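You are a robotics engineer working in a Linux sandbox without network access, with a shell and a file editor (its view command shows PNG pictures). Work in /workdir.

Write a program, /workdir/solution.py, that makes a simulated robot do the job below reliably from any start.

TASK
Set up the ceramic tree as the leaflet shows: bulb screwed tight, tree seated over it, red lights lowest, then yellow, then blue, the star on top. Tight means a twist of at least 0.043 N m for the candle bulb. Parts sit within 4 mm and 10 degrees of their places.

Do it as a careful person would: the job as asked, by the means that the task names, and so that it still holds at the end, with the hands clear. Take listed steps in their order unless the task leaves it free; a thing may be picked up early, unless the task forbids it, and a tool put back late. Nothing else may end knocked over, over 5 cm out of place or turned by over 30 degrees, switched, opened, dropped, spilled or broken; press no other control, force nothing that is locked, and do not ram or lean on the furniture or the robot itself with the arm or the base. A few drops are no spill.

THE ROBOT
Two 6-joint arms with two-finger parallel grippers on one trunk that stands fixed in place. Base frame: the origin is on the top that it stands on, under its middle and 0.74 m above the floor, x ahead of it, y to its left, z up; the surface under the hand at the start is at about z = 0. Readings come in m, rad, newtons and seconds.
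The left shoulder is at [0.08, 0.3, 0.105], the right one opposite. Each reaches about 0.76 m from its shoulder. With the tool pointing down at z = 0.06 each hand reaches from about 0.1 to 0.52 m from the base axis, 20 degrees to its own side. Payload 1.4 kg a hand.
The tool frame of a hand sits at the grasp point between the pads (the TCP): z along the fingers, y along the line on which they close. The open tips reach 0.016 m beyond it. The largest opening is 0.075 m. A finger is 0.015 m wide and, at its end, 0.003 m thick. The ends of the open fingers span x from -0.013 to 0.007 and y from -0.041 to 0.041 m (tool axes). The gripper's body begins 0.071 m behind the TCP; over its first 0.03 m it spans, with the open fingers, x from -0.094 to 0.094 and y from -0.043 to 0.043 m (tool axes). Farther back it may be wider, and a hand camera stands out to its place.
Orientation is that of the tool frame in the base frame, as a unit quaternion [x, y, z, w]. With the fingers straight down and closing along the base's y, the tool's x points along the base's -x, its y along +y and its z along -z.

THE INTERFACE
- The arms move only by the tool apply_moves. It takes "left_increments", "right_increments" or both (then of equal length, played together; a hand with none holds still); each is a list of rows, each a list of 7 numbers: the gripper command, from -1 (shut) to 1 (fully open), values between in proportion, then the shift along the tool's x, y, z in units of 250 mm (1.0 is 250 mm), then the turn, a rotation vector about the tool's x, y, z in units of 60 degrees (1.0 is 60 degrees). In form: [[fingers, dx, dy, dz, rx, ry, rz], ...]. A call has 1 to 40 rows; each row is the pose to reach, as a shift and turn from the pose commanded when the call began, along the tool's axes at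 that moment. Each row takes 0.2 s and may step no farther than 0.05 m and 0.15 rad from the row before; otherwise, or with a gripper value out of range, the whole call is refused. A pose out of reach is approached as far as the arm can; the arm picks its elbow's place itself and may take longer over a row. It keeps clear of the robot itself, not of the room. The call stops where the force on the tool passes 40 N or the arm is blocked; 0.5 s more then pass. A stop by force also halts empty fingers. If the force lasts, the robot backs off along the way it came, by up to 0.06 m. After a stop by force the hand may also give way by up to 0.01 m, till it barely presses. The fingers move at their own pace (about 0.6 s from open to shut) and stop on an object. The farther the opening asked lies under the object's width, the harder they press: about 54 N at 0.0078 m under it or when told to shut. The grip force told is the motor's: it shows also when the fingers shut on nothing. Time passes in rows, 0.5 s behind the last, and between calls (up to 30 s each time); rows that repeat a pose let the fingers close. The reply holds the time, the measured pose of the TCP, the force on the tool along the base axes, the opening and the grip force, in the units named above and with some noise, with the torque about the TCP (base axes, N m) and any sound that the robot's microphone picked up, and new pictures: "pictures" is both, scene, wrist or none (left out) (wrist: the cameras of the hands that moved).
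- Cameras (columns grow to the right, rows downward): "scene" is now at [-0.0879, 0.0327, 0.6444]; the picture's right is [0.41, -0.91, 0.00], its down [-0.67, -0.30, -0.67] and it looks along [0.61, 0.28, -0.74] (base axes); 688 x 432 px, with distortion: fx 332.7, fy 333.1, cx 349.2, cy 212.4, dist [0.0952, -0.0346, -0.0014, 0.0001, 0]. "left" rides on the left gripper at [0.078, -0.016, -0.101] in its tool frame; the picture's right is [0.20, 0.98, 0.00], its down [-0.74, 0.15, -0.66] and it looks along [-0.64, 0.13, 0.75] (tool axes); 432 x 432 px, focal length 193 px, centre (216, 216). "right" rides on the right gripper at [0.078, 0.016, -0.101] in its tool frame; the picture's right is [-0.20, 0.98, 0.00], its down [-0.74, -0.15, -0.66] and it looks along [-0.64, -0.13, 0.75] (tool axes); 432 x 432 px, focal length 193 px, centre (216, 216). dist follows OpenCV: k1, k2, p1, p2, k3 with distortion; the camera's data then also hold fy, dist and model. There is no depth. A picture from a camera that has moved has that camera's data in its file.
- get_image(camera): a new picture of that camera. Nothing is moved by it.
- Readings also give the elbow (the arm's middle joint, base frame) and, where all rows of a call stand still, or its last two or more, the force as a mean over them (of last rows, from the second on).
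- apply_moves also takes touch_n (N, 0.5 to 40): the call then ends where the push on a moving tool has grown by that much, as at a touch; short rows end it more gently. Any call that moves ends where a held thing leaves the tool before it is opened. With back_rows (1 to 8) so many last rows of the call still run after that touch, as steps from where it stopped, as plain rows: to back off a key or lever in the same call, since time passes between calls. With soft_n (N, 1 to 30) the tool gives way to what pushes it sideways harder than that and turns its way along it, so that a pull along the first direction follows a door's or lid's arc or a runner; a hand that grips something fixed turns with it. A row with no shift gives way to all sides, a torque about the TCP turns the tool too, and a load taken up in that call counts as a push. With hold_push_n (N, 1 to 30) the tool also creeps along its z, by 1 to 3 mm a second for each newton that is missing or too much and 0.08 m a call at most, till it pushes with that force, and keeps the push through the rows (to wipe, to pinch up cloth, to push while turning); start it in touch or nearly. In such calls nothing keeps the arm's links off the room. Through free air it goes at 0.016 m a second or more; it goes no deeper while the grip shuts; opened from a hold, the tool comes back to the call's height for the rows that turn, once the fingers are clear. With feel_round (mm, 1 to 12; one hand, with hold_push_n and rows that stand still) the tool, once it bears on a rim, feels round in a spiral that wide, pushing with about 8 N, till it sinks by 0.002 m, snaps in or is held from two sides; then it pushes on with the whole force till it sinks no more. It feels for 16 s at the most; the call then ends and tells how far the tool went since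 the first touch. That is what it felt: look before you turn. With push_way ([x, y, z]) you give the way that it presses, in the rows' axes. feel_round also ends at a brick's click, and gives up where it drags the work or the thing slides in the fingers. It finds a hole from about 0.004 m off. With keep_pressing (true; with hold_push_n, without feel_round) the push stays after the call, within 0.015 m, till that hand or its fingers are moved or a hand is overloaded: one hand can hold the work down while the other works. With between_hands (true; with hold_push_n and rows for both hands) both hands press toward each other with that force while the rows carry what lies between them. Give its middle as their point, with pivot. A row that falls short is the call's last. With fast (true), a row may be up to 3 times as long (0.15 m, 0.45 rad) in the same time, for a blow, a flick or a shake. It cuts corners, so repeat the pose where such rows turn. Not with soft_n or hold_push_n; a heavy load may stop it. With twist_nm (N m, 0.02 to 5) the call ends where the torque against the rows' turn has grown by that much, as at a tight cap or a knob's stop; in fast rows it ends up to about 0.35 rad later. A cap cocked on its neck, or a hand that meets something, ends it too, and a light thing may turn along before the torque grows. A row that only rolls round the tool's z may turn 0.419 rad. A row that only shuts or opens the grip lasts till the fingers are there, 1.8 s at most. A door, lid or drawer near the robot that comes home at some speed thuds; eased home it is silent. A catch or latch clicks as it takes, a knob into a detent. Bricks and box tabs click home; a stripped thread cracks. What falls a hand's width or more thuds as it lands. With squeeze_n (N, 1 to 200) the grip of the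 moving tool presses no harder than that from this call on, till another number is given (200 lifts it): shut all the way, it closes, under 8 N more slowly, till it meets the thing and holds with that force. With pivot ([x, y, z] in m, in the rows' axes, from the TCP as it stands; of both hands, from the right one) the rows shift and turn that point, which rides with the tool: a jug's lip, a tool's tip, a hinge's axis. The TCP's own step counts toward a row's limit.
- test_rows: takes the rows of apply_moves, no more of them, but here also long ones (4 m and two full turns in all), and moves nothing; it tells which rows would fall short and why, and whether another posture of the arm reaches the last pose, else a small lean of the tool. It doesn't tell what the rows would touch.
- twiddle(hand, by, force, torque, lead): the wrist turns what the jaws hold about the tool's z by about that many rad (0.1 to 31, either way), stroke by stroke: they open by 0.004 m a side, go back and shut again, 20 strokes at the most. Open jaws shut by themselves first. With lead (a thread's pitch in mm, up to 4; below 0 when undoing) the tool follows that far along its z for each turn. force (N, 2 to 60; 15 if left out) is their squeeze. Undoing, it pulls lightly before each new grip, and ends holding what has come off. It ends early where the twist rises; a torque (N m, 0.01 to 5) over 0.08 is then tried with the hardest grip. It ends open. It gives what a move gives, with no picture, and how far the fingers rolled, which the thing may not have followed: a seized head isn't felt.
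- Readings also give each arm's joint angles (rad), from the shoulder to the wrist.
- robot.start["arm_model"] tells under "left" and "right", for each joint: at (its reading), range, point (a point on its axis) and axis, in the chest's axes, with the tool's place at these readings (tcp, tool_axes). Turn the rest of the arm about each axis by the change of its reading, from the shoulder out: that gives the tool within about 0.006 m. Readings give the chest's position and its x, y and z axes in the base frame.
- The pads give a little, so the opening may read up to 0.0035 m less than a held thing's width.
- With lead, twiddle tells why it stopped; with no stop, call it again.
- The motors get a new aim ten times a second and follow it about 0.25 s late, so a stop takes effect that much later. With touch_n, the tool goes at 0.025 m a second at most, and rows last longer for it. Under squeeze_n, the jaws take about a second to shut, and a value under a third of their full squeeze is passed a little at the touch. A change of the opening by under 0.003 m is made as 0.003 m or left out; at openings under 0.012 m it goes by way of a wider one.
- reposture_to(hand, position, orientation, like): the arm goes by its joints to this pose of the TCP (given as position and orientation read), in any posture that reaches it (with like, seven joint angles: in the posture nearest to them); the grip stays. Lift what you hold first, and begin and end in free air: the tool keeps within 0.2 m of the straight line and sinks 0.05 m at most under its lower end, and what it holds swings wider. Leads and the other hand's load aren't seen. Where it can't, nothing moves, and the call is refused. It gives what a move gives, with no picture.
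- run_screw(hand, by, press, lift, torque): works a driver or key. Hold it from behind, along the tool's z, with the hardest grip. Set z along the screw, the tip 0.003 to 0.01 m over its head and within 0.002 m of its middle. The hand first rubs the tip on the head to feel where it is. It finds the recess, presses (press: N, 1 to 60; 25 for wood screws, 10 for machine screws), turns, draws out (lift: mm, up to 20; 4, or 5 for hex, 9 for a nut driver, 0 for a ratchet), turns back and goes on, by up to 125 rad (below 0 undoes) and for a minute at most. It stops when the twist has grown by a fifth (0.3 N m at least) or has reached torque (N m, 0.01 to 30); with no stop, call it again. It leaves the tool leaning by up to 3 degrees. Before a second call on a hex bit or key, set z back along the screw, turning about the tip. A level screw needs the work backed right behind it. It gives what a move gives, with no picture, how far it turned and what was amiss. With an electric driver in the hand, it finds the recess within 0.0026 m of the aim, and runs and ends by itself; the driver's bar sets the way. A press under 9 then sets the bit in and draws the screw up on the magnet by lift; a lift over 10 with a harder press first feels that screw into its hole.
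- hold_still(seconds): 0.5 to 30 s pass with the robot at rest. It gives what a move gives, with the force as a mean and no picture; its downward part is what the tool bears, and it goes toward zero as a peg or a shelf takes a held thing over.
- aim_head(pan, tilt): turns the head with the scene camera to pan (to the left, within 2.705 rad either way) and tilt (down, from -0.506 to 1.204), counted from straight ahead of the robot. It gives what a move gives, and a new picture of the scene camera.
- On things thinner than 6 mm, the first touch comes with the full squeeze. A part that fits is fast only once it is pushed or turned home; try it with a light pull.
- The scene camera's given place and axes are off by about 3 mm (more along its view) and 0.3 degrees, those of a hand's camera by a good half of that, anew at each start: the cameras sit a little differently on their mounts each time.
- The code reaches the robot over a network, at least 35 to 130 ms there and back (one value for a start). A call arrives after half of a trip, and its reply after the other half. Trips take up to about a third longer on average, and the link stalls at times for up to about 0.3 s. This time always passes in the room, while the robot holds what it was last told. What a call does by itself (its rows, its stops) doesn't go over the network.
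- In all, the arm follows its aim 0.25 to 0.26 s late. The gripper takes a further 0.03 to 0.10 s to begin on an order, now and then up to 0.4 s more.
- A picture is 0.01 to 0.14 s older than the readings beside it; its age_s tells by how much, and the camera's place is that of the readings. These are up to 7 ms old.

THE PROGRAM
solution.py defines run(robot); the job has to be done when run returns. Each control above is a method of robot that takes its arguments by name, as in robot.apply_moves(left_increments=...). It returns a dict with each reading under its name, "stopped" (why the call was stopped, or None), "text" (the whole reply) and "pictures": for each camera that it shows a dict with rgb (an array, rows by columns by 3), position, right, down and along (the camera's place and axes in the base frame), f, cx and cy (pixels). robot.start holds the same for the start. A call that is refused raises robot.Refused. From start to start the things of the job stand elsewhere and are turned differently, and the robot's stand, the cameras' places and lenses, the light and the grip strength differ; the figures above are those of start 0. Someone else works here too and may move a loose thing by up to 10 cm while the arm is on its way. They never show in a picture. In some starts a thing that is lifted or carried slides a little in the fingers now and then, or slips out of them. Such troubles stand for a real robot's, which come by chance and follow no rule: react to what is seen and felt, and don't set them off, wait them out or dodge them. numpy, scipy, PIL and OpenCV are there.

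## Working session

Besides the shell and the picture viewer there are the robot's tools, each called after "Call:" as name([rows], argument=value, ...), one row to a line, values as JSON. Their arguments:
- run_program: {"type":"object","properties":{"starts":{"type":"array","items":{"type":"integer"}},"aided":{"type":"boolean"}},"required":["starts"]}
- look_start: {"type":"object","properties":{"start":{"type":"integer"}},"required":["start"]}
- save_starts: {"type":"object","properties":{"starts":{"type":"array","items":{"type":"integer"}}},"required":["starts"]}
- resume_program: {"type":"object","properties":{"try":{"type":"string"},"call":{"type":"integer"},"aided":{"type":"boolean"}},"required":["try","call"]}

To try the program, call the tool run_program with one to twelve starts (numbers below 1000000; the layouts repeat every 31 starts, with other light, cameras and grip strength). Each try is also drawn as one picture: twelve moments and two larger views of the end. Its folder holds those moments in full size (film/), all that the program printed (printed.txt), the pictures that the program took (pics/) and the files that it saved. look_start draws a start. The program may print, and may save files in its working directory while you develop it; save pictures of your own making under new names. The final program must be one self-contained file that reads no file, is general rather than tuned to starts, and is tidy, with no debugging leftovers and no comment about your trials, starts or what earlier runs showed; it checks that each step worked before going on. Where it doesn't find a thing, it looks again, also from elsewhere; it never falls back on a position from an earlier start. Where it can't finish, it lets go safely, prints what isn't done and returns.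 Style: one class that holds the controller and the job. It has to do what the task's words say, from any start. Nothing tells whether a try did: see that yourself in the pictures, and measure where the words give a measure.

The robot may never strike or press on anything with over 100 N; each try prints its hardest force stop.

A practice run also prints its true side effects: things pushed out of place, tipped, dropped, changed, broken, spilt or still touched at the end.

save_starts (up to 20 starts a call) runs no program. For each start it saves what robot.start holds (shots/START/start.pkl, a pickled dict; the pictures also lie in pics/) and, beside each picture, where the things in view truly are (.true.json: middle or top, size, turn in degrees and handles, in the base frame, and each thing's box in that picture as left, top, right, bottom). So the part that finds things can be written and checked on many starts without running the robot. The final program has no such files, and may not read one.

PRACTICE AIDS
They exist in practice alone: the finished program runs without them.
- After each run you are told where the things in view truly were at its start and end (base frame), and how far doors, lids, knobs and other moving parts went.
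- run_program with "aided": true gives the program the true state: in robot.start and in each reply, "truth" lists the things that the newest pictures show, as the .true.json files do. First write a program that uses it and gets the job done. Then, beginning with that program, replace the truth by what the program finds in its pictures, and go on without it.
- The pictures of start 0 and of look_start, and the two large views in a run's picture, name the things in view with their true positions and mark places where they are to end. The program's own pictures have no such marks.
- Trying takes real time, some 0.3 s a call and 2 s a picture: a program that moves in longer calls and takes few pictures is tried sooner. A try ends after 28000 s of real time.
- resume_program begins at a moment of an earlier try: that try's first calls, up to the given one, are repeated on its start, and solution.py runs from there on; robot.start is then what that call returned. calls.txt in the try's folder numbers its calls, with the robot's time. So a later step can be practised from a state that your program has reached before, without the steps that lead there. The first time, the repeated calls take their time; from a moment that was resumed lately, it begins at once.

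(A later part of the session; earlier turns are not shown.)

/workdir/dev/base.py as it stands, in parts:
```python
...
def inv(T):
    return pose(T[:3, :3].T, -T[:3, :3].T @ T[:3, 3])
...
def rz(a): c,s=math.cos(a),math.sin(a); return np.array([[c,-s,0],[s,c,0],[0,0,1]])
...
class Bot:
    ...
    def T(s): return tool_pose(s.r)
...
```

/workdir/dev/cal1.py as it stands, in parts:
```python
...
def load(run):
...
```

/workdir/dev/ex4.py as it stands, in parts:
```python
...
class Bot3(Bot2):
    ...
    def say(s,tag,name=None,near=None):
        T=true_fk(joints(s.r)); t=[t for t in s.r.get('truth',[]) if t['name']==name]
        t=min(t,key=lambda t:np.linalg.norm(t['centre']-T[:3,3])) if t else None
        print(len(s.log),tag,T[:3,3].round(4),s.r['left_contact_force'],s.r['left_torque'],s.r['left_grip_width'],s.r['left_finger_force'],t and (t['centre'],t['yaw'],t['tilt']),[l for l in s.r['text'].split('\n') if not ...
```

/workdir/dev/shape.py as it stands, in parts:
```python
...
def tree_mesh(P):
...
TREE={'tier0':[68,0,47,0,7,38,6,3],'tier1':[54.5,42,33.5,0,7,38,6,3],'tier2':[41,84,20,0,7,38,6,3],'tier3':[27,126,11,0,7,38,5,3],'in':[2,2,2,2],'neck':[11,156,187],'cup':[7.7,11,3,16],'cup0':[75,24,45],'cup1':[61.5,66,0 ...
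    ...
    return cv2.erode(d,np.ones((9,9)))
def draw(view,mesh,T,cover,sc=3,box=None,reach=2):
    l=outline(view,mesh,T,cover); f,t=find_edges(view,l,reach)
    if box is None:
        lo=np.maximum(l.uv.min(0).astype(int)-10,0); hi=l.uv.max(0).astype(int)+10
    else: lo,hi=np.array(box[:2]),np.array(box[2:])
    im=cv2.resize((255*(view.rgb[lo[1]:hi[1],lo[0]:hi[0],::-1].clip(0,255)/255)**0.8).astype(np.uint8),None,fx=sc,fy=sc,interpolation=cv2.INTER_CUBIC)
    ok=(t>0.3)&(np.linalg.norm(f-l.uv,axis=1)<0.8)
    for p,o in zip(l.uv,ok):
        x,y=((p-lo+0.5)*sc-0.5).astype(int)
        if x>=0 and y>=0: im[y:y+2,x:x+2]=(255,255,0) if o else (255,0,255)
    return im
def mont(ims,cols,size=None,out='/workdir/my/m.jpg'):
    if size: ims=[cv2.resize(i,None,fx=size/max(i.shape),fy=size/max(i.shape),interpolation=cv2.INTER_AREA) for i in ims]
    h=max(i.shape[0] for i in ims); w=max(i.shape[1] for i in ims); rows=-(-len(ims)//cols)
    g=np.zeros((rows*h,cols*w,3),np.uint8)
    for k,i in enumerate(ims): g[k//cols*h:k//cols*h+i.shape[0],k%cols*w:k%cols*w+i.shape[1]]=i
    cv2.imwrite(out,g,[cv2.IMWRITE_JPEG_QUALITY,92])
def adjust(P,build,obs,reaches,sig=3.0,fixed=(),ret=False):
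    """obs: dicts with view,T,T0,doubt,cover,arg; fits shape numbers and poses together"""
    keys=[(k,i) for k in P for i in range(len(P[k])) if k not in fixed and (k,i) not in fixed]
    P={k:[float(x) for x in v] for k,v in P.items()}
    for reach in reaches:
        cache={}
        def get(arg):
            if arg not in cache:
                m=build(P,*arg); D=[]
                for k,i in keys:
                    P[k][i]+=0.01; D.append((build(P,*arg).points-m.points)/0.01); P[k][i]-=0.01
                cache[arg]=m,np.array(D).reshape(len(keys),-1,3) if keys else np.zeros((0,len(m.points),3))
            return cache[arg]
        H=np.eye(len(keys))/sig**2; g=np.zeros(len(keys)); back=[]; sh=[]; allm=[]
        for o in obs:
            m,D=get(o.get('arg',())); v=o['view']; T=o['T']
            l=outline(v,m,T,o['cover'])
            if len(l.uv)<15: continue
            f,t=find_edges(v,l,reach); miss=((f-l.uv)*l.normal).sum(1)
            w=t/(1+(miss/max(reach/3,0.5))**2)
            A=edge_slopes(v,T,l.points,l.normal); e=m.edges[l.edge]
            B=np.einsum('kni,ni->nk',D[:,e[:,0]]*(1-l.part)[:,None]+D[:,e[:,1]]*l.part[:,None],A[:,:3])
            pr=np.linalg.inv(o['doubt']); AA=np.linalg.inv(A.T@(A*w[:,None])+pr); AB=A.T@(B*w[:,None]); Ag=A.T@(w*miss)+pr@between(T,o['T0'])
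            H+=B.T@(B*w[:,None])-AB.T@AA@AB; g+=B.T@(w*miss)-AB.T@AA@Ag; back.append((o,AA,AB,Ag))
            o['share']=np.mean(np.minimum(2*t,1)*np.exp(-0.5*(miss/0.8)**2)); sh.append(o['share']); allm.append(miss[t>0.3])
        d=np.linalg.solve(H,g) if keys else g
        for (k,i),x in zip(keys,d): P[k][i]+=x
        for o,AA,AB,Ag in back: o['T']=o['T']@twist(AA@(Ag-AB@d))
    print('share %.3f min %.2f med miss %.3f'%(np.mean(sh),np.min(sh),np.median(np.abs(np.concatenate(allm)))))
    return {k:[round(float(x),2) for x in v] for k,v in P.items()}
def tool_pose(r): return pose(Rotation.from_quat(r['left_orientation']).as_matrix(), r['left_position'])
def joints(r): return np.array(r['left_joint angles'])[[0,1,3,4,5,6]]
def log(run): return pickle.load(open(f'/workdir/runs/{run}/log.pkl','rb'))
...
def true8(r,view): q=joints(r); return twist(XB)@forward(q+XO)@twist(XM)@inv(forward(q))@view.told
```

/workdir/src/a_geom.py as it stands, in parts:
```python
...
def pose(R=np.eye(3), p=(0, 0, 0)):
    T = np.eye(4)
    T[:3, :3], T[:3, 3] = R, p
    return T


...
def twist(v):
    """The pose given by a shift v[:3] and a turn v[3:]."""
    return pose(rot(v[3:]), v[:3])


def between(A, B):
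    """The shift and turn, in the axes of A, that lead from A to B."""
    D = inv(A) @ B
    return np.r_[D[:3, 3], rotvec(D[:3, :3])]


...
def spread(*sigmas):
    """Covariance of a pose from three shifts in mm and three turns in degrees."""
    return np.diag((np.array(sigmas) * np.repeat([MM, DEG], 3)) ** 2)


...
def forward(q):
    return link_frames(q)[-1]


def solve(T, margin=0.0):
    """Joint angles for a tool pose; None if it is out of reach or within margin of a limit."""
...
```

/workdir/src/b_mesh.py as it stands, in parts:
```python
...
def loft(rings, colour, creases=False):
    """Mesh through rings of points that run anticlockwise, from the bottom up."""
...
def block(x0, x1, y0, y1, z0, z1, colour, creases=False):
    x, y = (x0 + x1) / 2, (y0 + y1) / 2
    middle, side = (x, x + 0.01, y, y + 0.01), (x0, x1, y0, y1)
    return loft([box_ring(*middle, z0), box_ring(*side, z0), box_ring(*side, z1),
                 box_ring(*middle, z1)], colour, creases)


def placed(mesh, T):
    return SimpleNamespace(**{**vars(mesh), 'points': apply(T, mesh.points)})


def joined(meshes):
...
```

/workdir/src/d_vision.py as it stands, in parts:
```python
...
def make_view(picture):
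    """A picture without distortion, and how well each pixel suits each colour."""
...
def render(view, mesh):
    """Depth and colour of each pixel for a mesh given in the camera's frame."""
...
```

View /workdir/my/m.jpg

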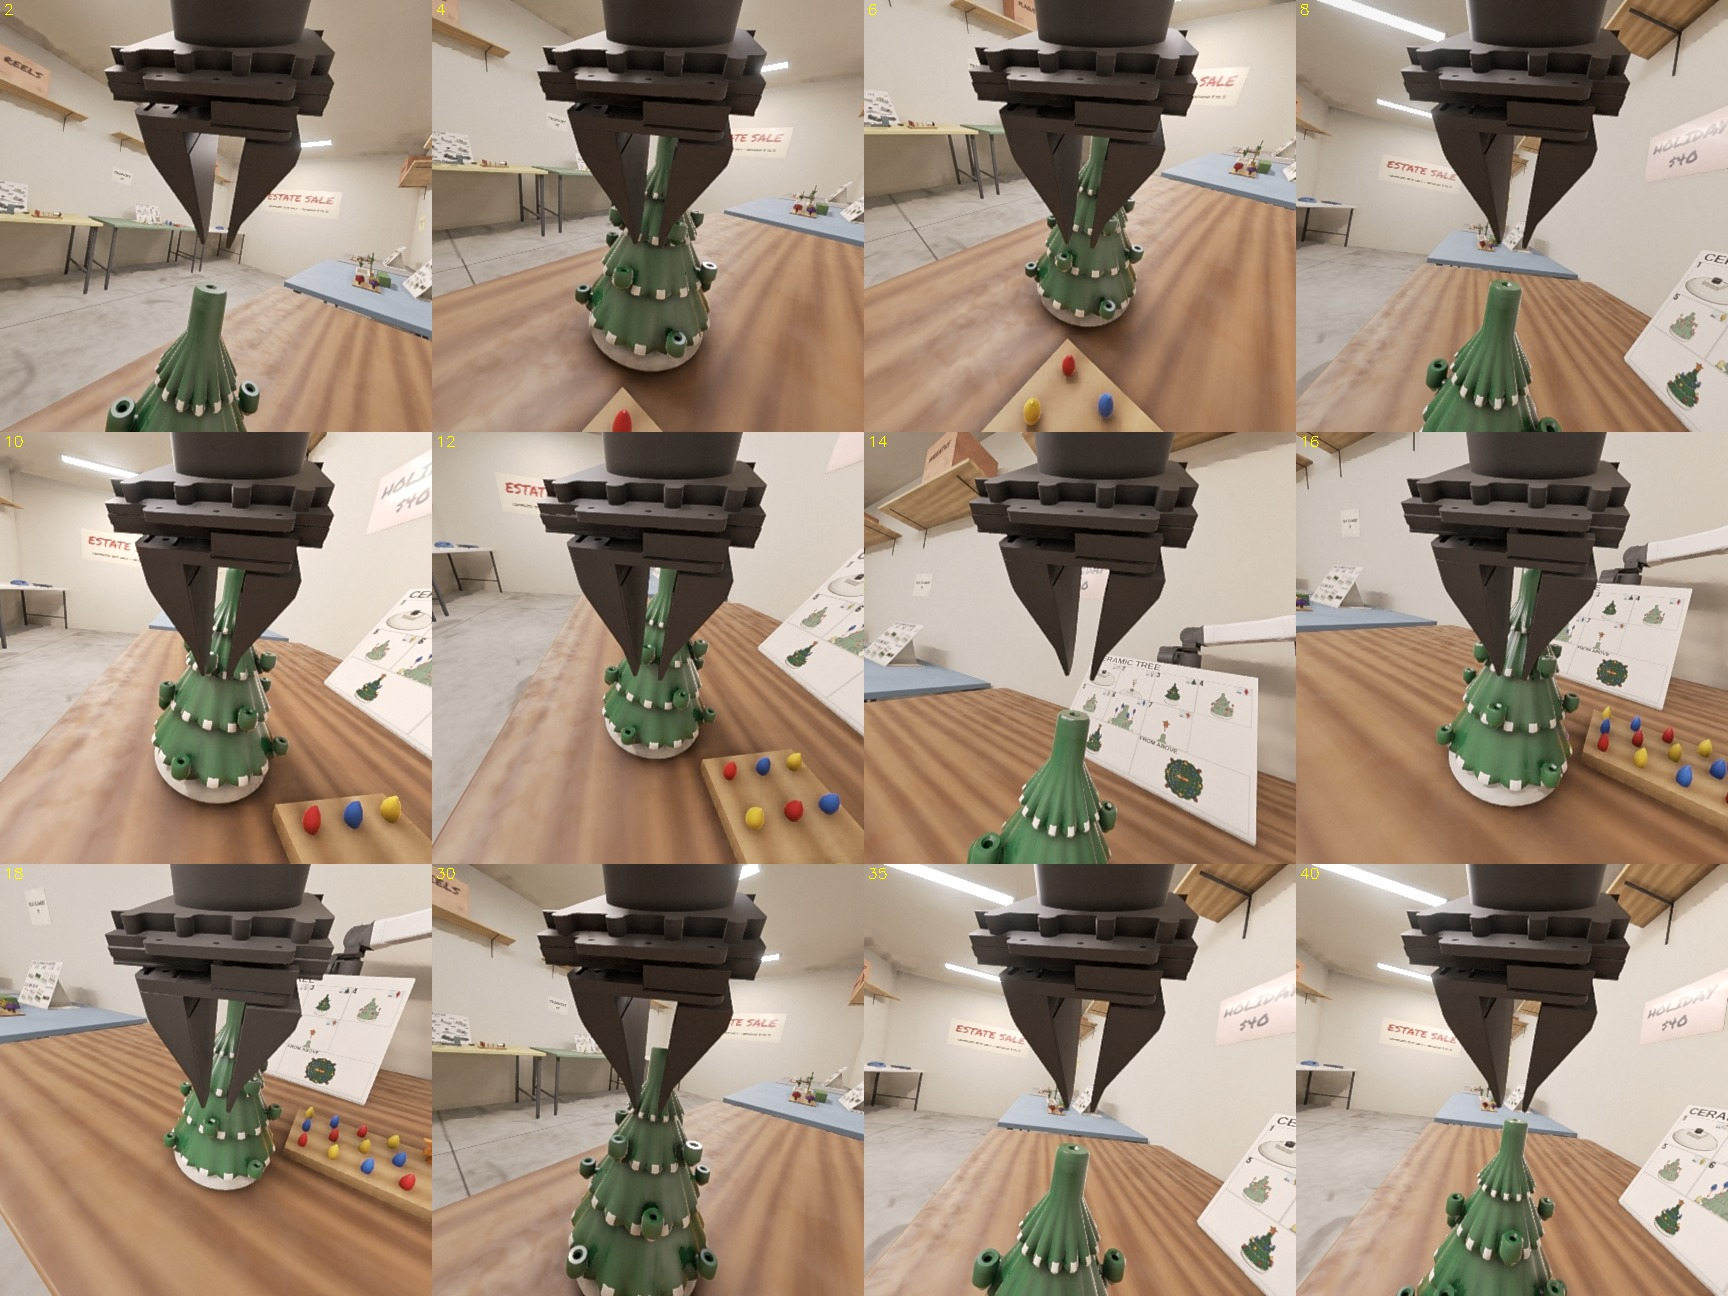

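```bash
cd /workdir; cat > dev/f1.py <<'E'
exec(open('/workdir/dev/shape.py').read())
import time
def finger_mesh(P,w):
    rings=[]
    for z,xf,xo,t,xb,tb,xi in np.reshape(P['f'],(-1,7)):
        g=w*500+P['gap'][0]
        rings.append([[xi,g,z],[xf,g,z],[xo,g+t,z],[xb,g+tb,z]])
    c=np.mean(rings[-1],0); rings.append(c+(np.array(rings[-1])-c)*0.01)
    m=loft(rings,DARK)
    return joined([m,placed(m,pose(rz(np.pi)*[-1,1,1]))]) if 0 else joined([m,loft(np.array(rings)[:,::-1]*[1,-1,1],DARK)])
FING={'f':[-49,8.5,6,26,-30,20,-42, -4,8,5,10,-12,7,-14, 13,8,7,2,-1,1.5,-1.7],'gap':[0.5]}
if __name__=='__main__':
    ims=[]
    for run,i in [('010_start8',2),('010_start8',14),('006_start8',5),('006_start11',5),('009_start8',5),('007_start8',5)]:
        r=log(run)[i][2]; t=time.time(); v=make_view(r['pictures']['left']); t1=time.time(); X=inv(forward(joints(r)))@v.told
        print(r['left_grip_width'],X[:3,3]*1000,t1-t)
        ims.append(draw(v,finger_mesh(FING,r['left_grip_width']),inv(X),None,sc=2,box=(40,160,400,400),reach=3)[::-1,::-1])
    mont(ims,2)
E
python dev/f1.py
```

```text
0.0147 [  77.2   -16.58 -100.53] 0.012609004974365234
0.0147 [  77.26  -15.54 -101.02] 0.013654708862304688
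0.0749 [  77.39  -15.22 -100.8 ] 0.010312080383300781
0.075 [  77.    -16.56 -100.61] 0.008878946304321289
0.015 [  77.69  -15.95 -100.34] 0.012124061584472656
0.0115 [  77.19  -15.75 -100.47] 0.008043766021728516
```

View /workdir/my/m.jpg

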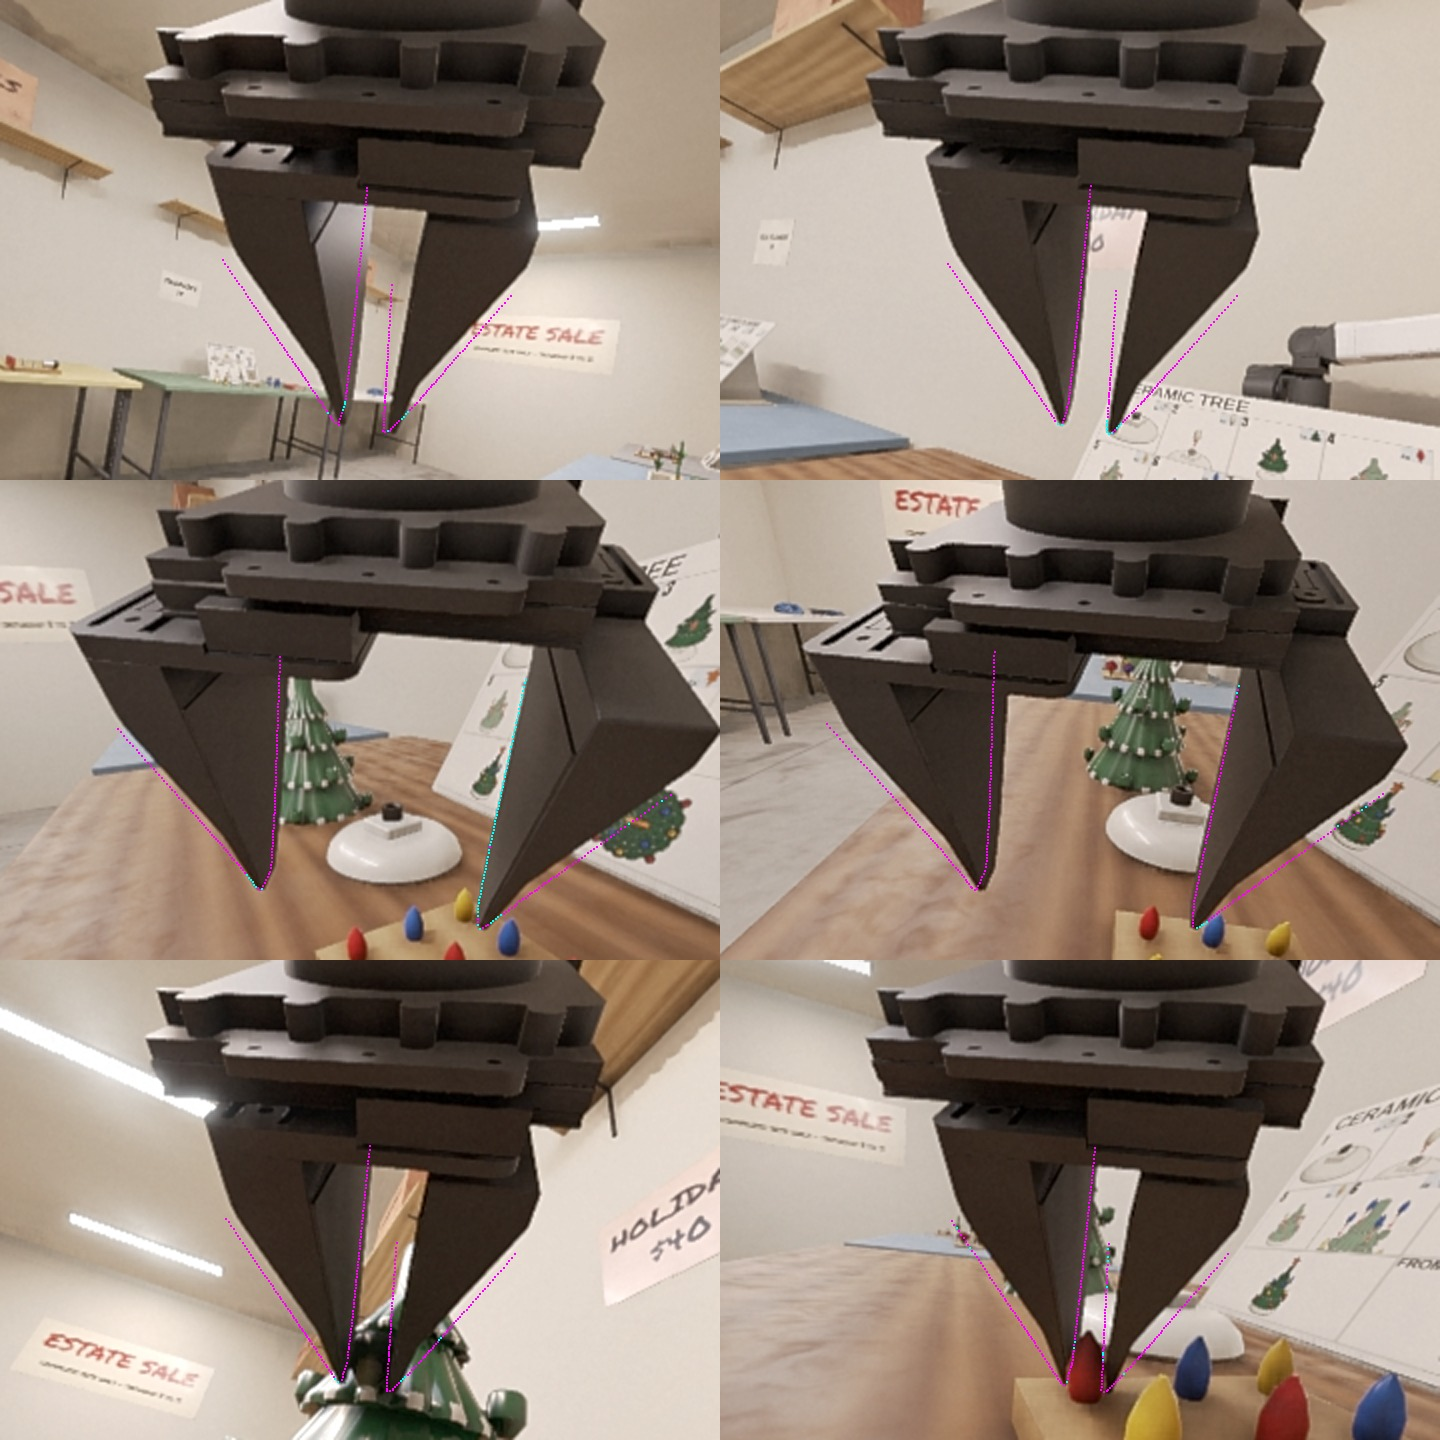

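```bash
cd /workdir; cat > dev/f1.py <<'E'
exec(open('/workdir/dev/shape.py').read())
import time
def finger_mesh(P,w):
    rings=[]
    for z,g,xf,xo,t,xb,tb,xi in np.reshape(P['f'],(-1,8)):
        h=w*500
        rings.append([[xi,h+g,z],[xf,h+g,z],[xo,h+t,z],[xb,h+tb,z]])
    c=np.mean(rings[-1],0); rings.append(c+(np.array(rings[-1])-c)*0.01)
    return joined([loft(rings,DARK),loft(np.array(rings)[:,::-1]*[1,-1,1],DARK)])
FING={'f':[-49,3,8.5,5,23,-30,18,-42, -4,1.2,8,4,8.5,-12,6,-14, 13,0.6,8,7,2.5,-1,2,-1.7]}
if __name__=='__main__':
    obs=[]
    def add(r):
        v=make_view(r['pictures']['left']); X=inv(tool_pose(r))@v.told
        obs.append(dict(view=v,T=inv(X),T0=inv(X),doubt=spread(1.7,1.7,2.2,.2,.2,.2)/30,cover=None,arg=(round(r['left_grip_width'],4),)))
    for s in range(31):
        if s!=26: add(pickle.load(open(f'shots/{s}/start.pkl','rb')))
    for run,ii in [('010_start8',(2,14,16)),('006_start8',(5,30,47)),('006_start11',(5,30,42,44,46,49)),('009_start8',(5,))]:
        L=log(run)
        for i in ii: add(L[i][2])
    print([o['arg'][0] for o in obs])
    P=adjust(FING,finger_mesh,obs,[8,8,6,5,4,3,2,2,2,2],sig=0.5,fixed=[('f',0)])
    print(np.reshape(P['f'],(-1,8)))
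    D=np.array([between(o['T0'],o['T']) for o in obs])*np.repeat([1000,57.3],3)
    print(D[:30].mean(0),D[:30].std(0)); print(np.c_[D,[o['share'] for o in obs]][[8,11]+list(range(30,len(obs)))])
    mont([draw(o['view'],finger_mesh(P,*o['arg']),o['T'],None,sc=2,box=(40,160,400,400),reach=2)[::-1,::-1] for o in [obs[i] for i in (0,5,31,33,38,40)]],2)
E
python dev/f1.py
```

```text
[0.075, 0.0751, 0.075, 0.075, 0.075, 0.075, 0.0751, 0.075, 0.0749, 0.075, 0.075, 0.075, 0.0751, 0.075, 0.075, 0.075, 0.0749, 0.075, 0.075, 0.0751, 0.0749, 0.075, 0.0749, 0.075, 0.075, 0.075, 0.0751, 0.075, 0.0749, 0.0749, 0.0147, 0.0147, 0.0147, 0.0749, 0.0749, 0.0749, 0.075, 0.075, 0.075, 0.075, 0.075, 0.075, 0.015]
share 0.858 min 0.62 med miss 0.162
[[-49.     3.21   4.23   5.75  23.35 -30.    18.   -63.23]
 [-10.67   0.73   4.14   5.48   7.63 -12.     6.   -28.75]
 [ 15.09  -0.09   6.28   5.63   2.91  -1.     2.    -6.08]]
[-0.08  0.32 -0.2  -0.    0.   -0.  ] [1.19 1.46 1.1  0.01 0.01 0.02]
[[ 1.03 -0.99 -1.65 -0.01 -0.    0.01  0.87]
 [-0.97 -0.35  1.28 -0.01  0.    0.01  0.86]
 [ 0.04 -1.1   0.09  0.    0.   -0.    0.81]
 [ 0.35 -0.46  0.16  0.01 -0.   -0.01  0.91]
 [ 0.21  0.08  0.11  0.01  0.   -0.    0.82]
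 [ 1.2  -0.75 -1.29  0.   -0.01  0.    0.82]
 [ 1.42 -1.4  -0.6   0.01 -0.01  0.    0.67]
 [ 1.32 -0.88 -0.57 -0.02 -0.01  0.01  0.73]
 [-0.77 -0.06  1.39 -0.    0.01  0.01  0.84]
 [-0.8  -0.23  1.49 -0.    0.    0.01  0.81]
 [ 0.4   0.47  1.21 -0.03 -0.    0.01  0.62]
 [-0.41  0.38  1.09  0.01 -0.   -0.01  0.71]
 [-0.62 -0.04  1.44 -0.01 -0.    0.    0.81]
 [-0.63  0.45  1.23  0.01  0.   -0.01  0.81]
 [ 0.61 -0.5   0.38 -0.   -0.   -0.01  0.8 ]]
```

View /workdir/my/m.jpg

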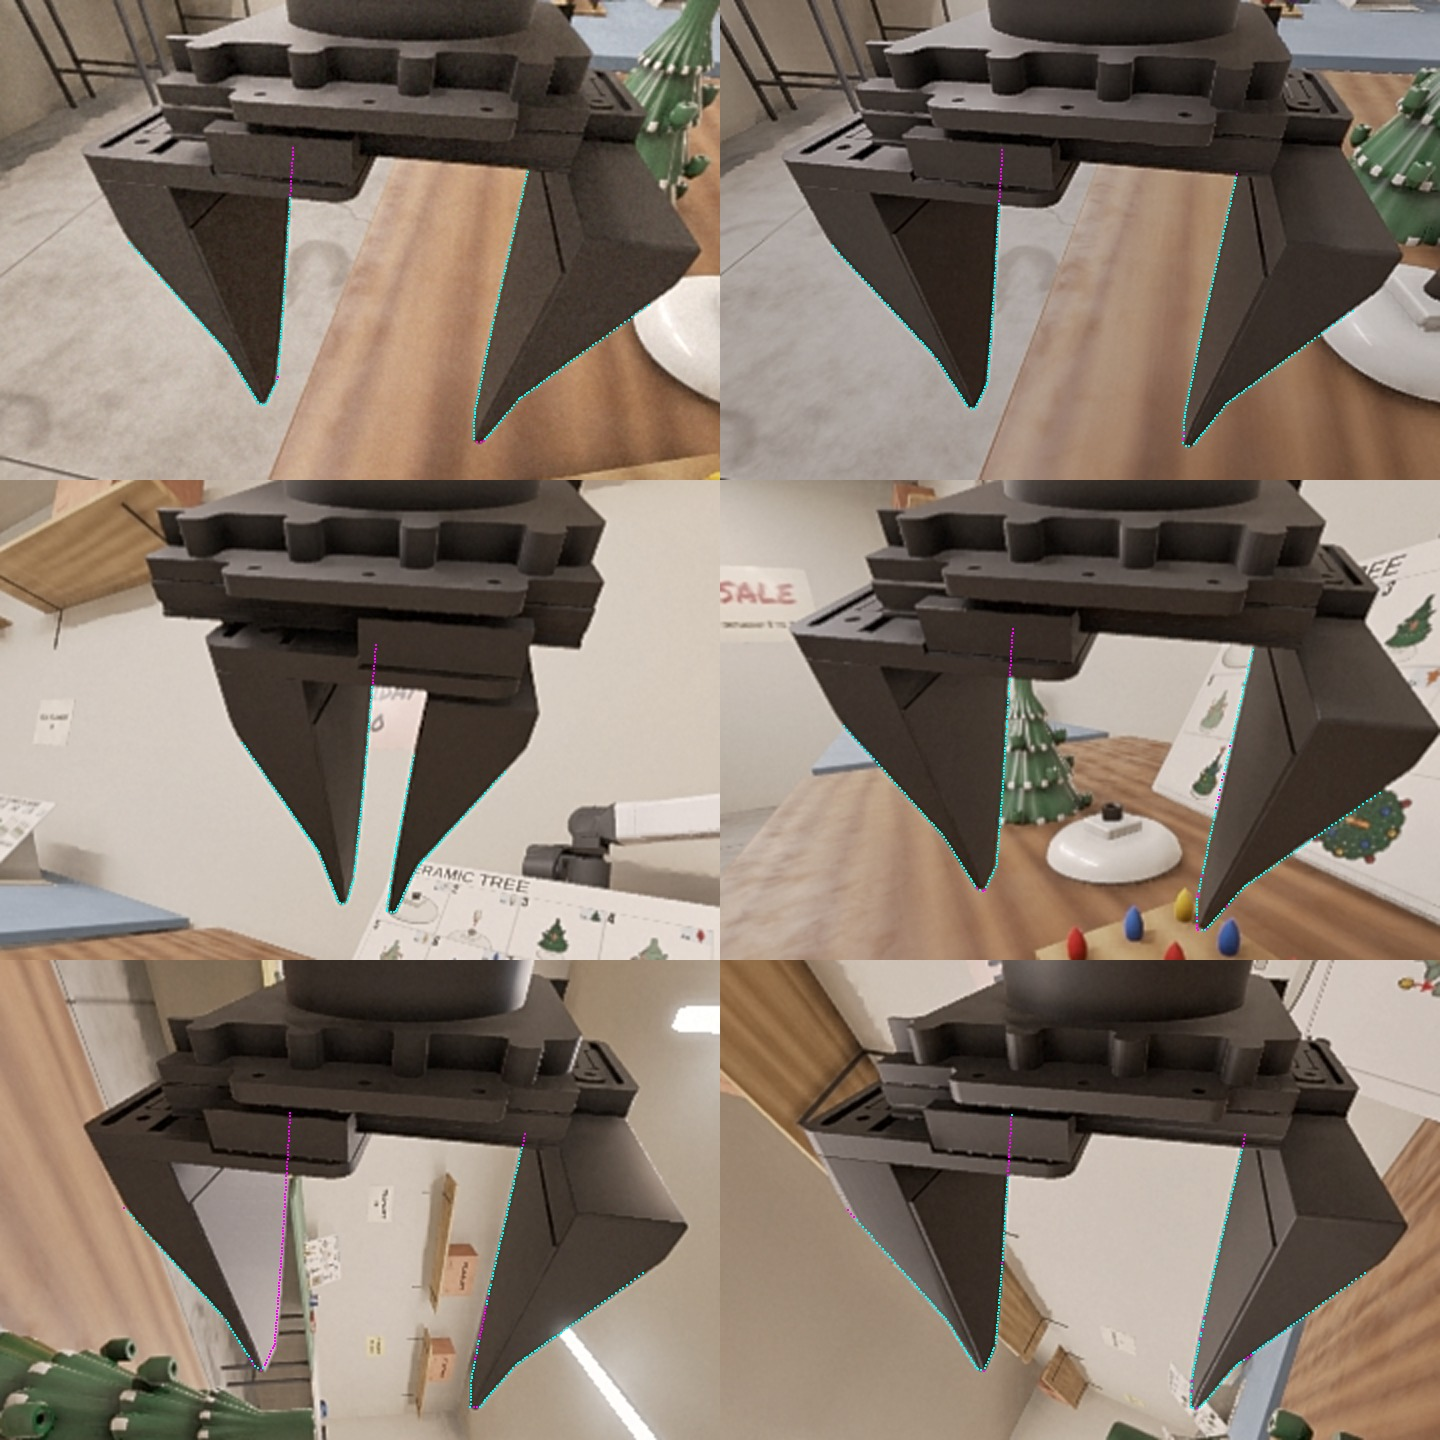

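```bash
cd /workdir; python - <<'E'
s=open('dev/shape.py').read()
old=s[s.index("            pr=np.linalg.inv(o['doubt']); AA="):s.index("    print('share")]
new='''            G=groups.setdefault(o.get('group',id(o)),[[],0,0,0]); G[0].append(o); G[1]=G[1]+A.T@(A*w[:,None]); G[2]=G[2]+A.T@(B*w[:,None]); G[3]=G[3]+A.T@(w*miss)
            H+=B.T@(B*w[:,None]); g+=B.T@(w*miss)
            o['share']=np.mean(np.minimum(2*t,1)*np.exp(-0.5*(miss/0.8)**2)); sh.append(o['share']); allm.append(miss[t>0.3])
        for os_,a,AB,Ag in groups.values():
            o=os_[0]; pr=np.linalg.inv(o['doubt']); AA=np.linalg.inv(a+pr); Ag=Ag+pr@between(o['T'],o['T0'])
            H-=AB.T@AA@AB; g-=AB.T@AA@Ag
            for o in os_: back.append((o,AA,AB,Ag))
        d=np.linalg.solve(H,g) if keys else g
        for (k,i),x in zip(keys,d): P[k][i]+=x
        for o,AA,AB,Ag in back: o['T']=o['T']@twist(AA@(Ag-AB@d))
'''
s=s.replace(old,new).replace("back=[]; sh=[]","back=[]; groups={}; sh=[]").replace("np.array(D).reshape(len(keys),-1,3) if keys","np.array(D) if keys")
open('dev/shape.py','w').write(s)
E
cat > dev/f1.py <<'E'
exec(open('/workdir/dev/shape.py').read())
def finger_mesh(P,w):
    rings=[]
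    for z,g,xf,t,xi in np.reshape(P['f'],(-1,5)):
        h=w*500
        rings.append([[xi,h+g,z],[xf,h+g,z],[xf,h+t,z],[xi*0.6,h+0.7*t+0.3*g,z]])
    c=np.mean(rings[-1],0); rings.append(c+(np.array(rings[-1])-c)*0.01)
    return joined([loft(rings,DARK),loft(np.array(rings)[:,::-1]*[1,-1,1],DARK)])
FING={'f':[-49,3.2,5,23.3,-55, -10.7,0.7,5,7.6,-25, 15,0,6,2.9,-6]}
if __name__=='__main__':
    obs=[]
    def add(r,g,X=None):
        v=make_view(r['pictures']['left'])
        if X is None: X=inv(tool_pose(r))@v.told
        obs.append(dict(view=v,T=inv(X),T0=inv(X),doubt=spread(1.7,1.7,2.2,.2,.2,.2)/3,cover=None,arg=(round(r['left_grip_width'],4),),group=g)); return X
    XS={s:add(pickle.load(open(f'shots/{s}/start.pkl','rb')),s) for s in range(31) if s!=26}
    for run in ['007_start8','008_start8','009_start8','010_start8']:
        L=log(run); n={}
        for _,_,r in L:
            if 'left' in (r.get('pictures') or {}) and r['left_finger_force']<2:
                k=round(r['left_grip_width']*300); n[k]=n.get(k,0)+1
                if n[k]<7: add(r,8,XS[8])
    print([o['arg'][0] for o in obs[30:]])
    P=adjust(FING,finger_mesh,obs,[6,5,4,3,2,2,2,2,2,2,2,2],sig=0.5,fixed=[('f',0)])
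    print(np.reshape(P['f'],(-1,5)))
    D=np.array([between(o['T0'],o['T']) for o in obs])*np.repeat([1000,57.3],3)
    print(D[:30].mean(0),D[:30].std(0),D[8]); print(np.array([o['share'] for o in obs]))
    for o in obs[30::3]:
        f=fit(o['view'],finger_mesh(P,*o['arg']),o['T0'],spread(1.5,1.5,1.5,.2,.2,.2)); print(o['arg'],between(o['T'],f.pose)*np.repeat([1000,57.3],3),f.share, np.sqrt(np.diag(f.doubt))[:3]*1000)
E
python dev/f1.py
```

```text
[0.0749, 0.0297, 0.0297, 0.0304, 0.0403, 0.0403, 0.0395, 0.0248, 0.0248, 0.0255, 0.0483, 0.0483, 0.0504, 0.0749, 0.0504, 0.0395, 0.0339, 0.0339, 0.0343, 0.0339, 0.0339, 0.0343, 0.05, 0.05, 0.0308, 0.0308, 0.035, 0.049, 0.0497, 0.0497, 0.0497, 0.0147, 0.0147, 0.0147, 0.0147, 0.0147, 0.0147, 0.0444, 0.0444, 0.0444, 0.0451, 0.0451]
share 0.862 min 0.64 med miss 0.113
[[-49.     3.19   5.84  23.06 -63.13]
 [-11.37   0.7    5.73   7.44 -28.94]
 [ 15.01  -0.04   5.82   2.66  -6.29]]
[ 0.    0.32  0.   -0.03  0.    0.01] [1.33 1.49 1.61 0.07 0.03 0.05] [ 1.59 -1.06 -2.84  0.12  0.11  0.19]
[0.93 0.92 0.93 0.92 0.92 0.92 0.92 0.91 0.92 0.92 0.93 0.91 0.93 0.93 0.92 0.93 0.91 0.91 0.92 0.89 0.9  0.92 0.93 0.92 0.93 0.92 0.91 0.92 0.92 0.91 0.92 0.82 0.75
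 0.73 0.9  0.83 0.83 0.84 0.74 0.78 0.89 0.85 0.91 0.92 0.86 0.83 0.89 0.88 0.88 0.88 0.87 0.87 0.91 0.91 0.71 0.71 0.71 0.78 0.71 0.69 0.7  0.83 0.85 0.82 0.8  0.82
 0.81 0.64 0.92 0.92 0.85 0.82]
(0.0749,) [-0.1   0.02  0.36 -0.18 -0.05 -0.15] 0.9260024472943783 [0.09 0.08 0.17]
(0.0304,) [-0.2   0.03  0.27  0.01 -0.07  0.03] 0.7535081310022003 [0.23 0.09 0.46]
(0.0395,) [ 0.29 -0.11 -0.54 -0.04 -0.06 -0.08] 0.8541681104573918 [0.16 0.07 0.32]
(0.0255,) [-0.52  0.09  0.67 -0.1  -0.07 -0.2 ] 0.7910433782751445 [0.26 0.08 0.51]
(0.0504,) [-0.09  0.    0.13 -0.06 -0.05 -0.08] 0.911691533187938 [0.12 0.07 0.25]
(0.0395,) [-0.15 -0.01  0.21 -0.   -0.06 -0.05] 0.836421464380696 [0.16 0.07 0.32]
(0.0343,) [ 0.01 -0.05 -0.02 -0.    0.01 -0.09] 0.8778143693347833 [0.17 0.06 0.34]
(0.0343,) [-0.23 -0.01  0.37  0.    0.   -0.09] 0.8696749256013132 [0.17 0.06 0.35]
(0.0308,) [ 0.08 -0.07 -0.05  0.03  0.03 -0.11] 0.6990058454723443 [0.25 0.09 0.5 ]
(0.049,) [-0.26  0.03  0.4  -0.04 -0.1  -0.15] 0.7756292858353591 [0.14 0.07 0.31]
(0.0497,) [-0.54  0.1   0.93 -0.05 -0.06 -0.16] 0.7141896540928062 [0.16 0.08 0.35]
(0.0147,) [-1.16  0.34  2.13 -0.1   0.06 -0.13] 0.8147761391610878 [0.47 0.11 0.82]
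(0.0147,) [-0.71  0.11  1.13 -0.05  0.08 -0.24] 0.8260173274051907 [0.44 0.1  0.78]
(0.0444,) [ 0.1  -0.04 -0.43 -0.09 -0.1  -0.07] 0.9263567352531658 [0.13 0.06 0.26]
```

```bash
cd /workdir; python - <<'E'
s=open('dev/shape.py').read()
old=s[s.index("def finger_mesh"):s.index("def draw(")]
new='''def finger_mesh(w):
    h=w*500
    rings=[[[xi,h+g,z],[5.8,h+g,z],[5.8,h+t,z],[xi*0.6,h+0.7*t+0.3*g,z]] for z,g,t,xi in [(-49,3.2,23.06,-63.1),(-11.4,0.7,7.45,-29),(15,0,2.66,-6.3)]]
    c=np.mean(rings[-1],0); rings.append(c+(np.array(rings[-1])-c)*0.01)
    return joined([loft(rings,DARK),loft(np.array(rings)[:,::-1]*[1,-1,1],DARK)])
def hand_cover(view,X,w,k=7):
    m=joined([finger_mesh(w),block(-60,8,w*500+3,w*500+26,-80,-45,DARK),block(-60,8,-w*500-26,-w*500-3,-80,-45,DARK),block(-90,14,-38,38,-170,-68,DARK)])
    d=render(view,placed(m,inv(X)))[0]
    return cv2.erode(d,np.ones((k,k)))
def mount(s):
    r=pickle.load(open(f'/workdir/shots/{s}/start.pkl','rb')); v=make_view(r['pictures']['left']); X=inv(tool_pose(r))@v.told
    return inv(fit(v,finger_mesh(r['left_grip_width']),inv(X),spread(1.5,1.5,1.7,.2,.2,.2),reaches=(8,4,2,2)).pose)
def truth(r,name,near=None):
    t=[t for t in r.get('truth',[]) if t['name']==name]
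    if not t: return None
    t=t[0] if near is None else min(t,key=lambda t:np.linalg.norm(np.subtract(t['centre'],near)))
    return pose(rz(t['yaw']*DEG),t['centre'][:2]+[t['foot_top_z'][0]])
'''
s=s.replace(old,new); open('dev/shape.py','w').write(s)
E
cat > dev/f2.py <<'E'
exec(open('/workdir/dev/shape.py').read())
L=log('010_start8'); X=mount(8); ims=[]
for i in (3,9,30,35):
    r=L[i][2]; v=make_view(r['pictures']['left']); T=inv(true8(r,v))@truth(r,'glazed tree')
    ims.append(draw(v,tree_mesh(TREE),T,hand_cover(v,X,r['left_grip_width']),sc=4)[::-1,::-1])
mont(ims,2)
E
python dev/f2.py
```

```text
(no output)
```

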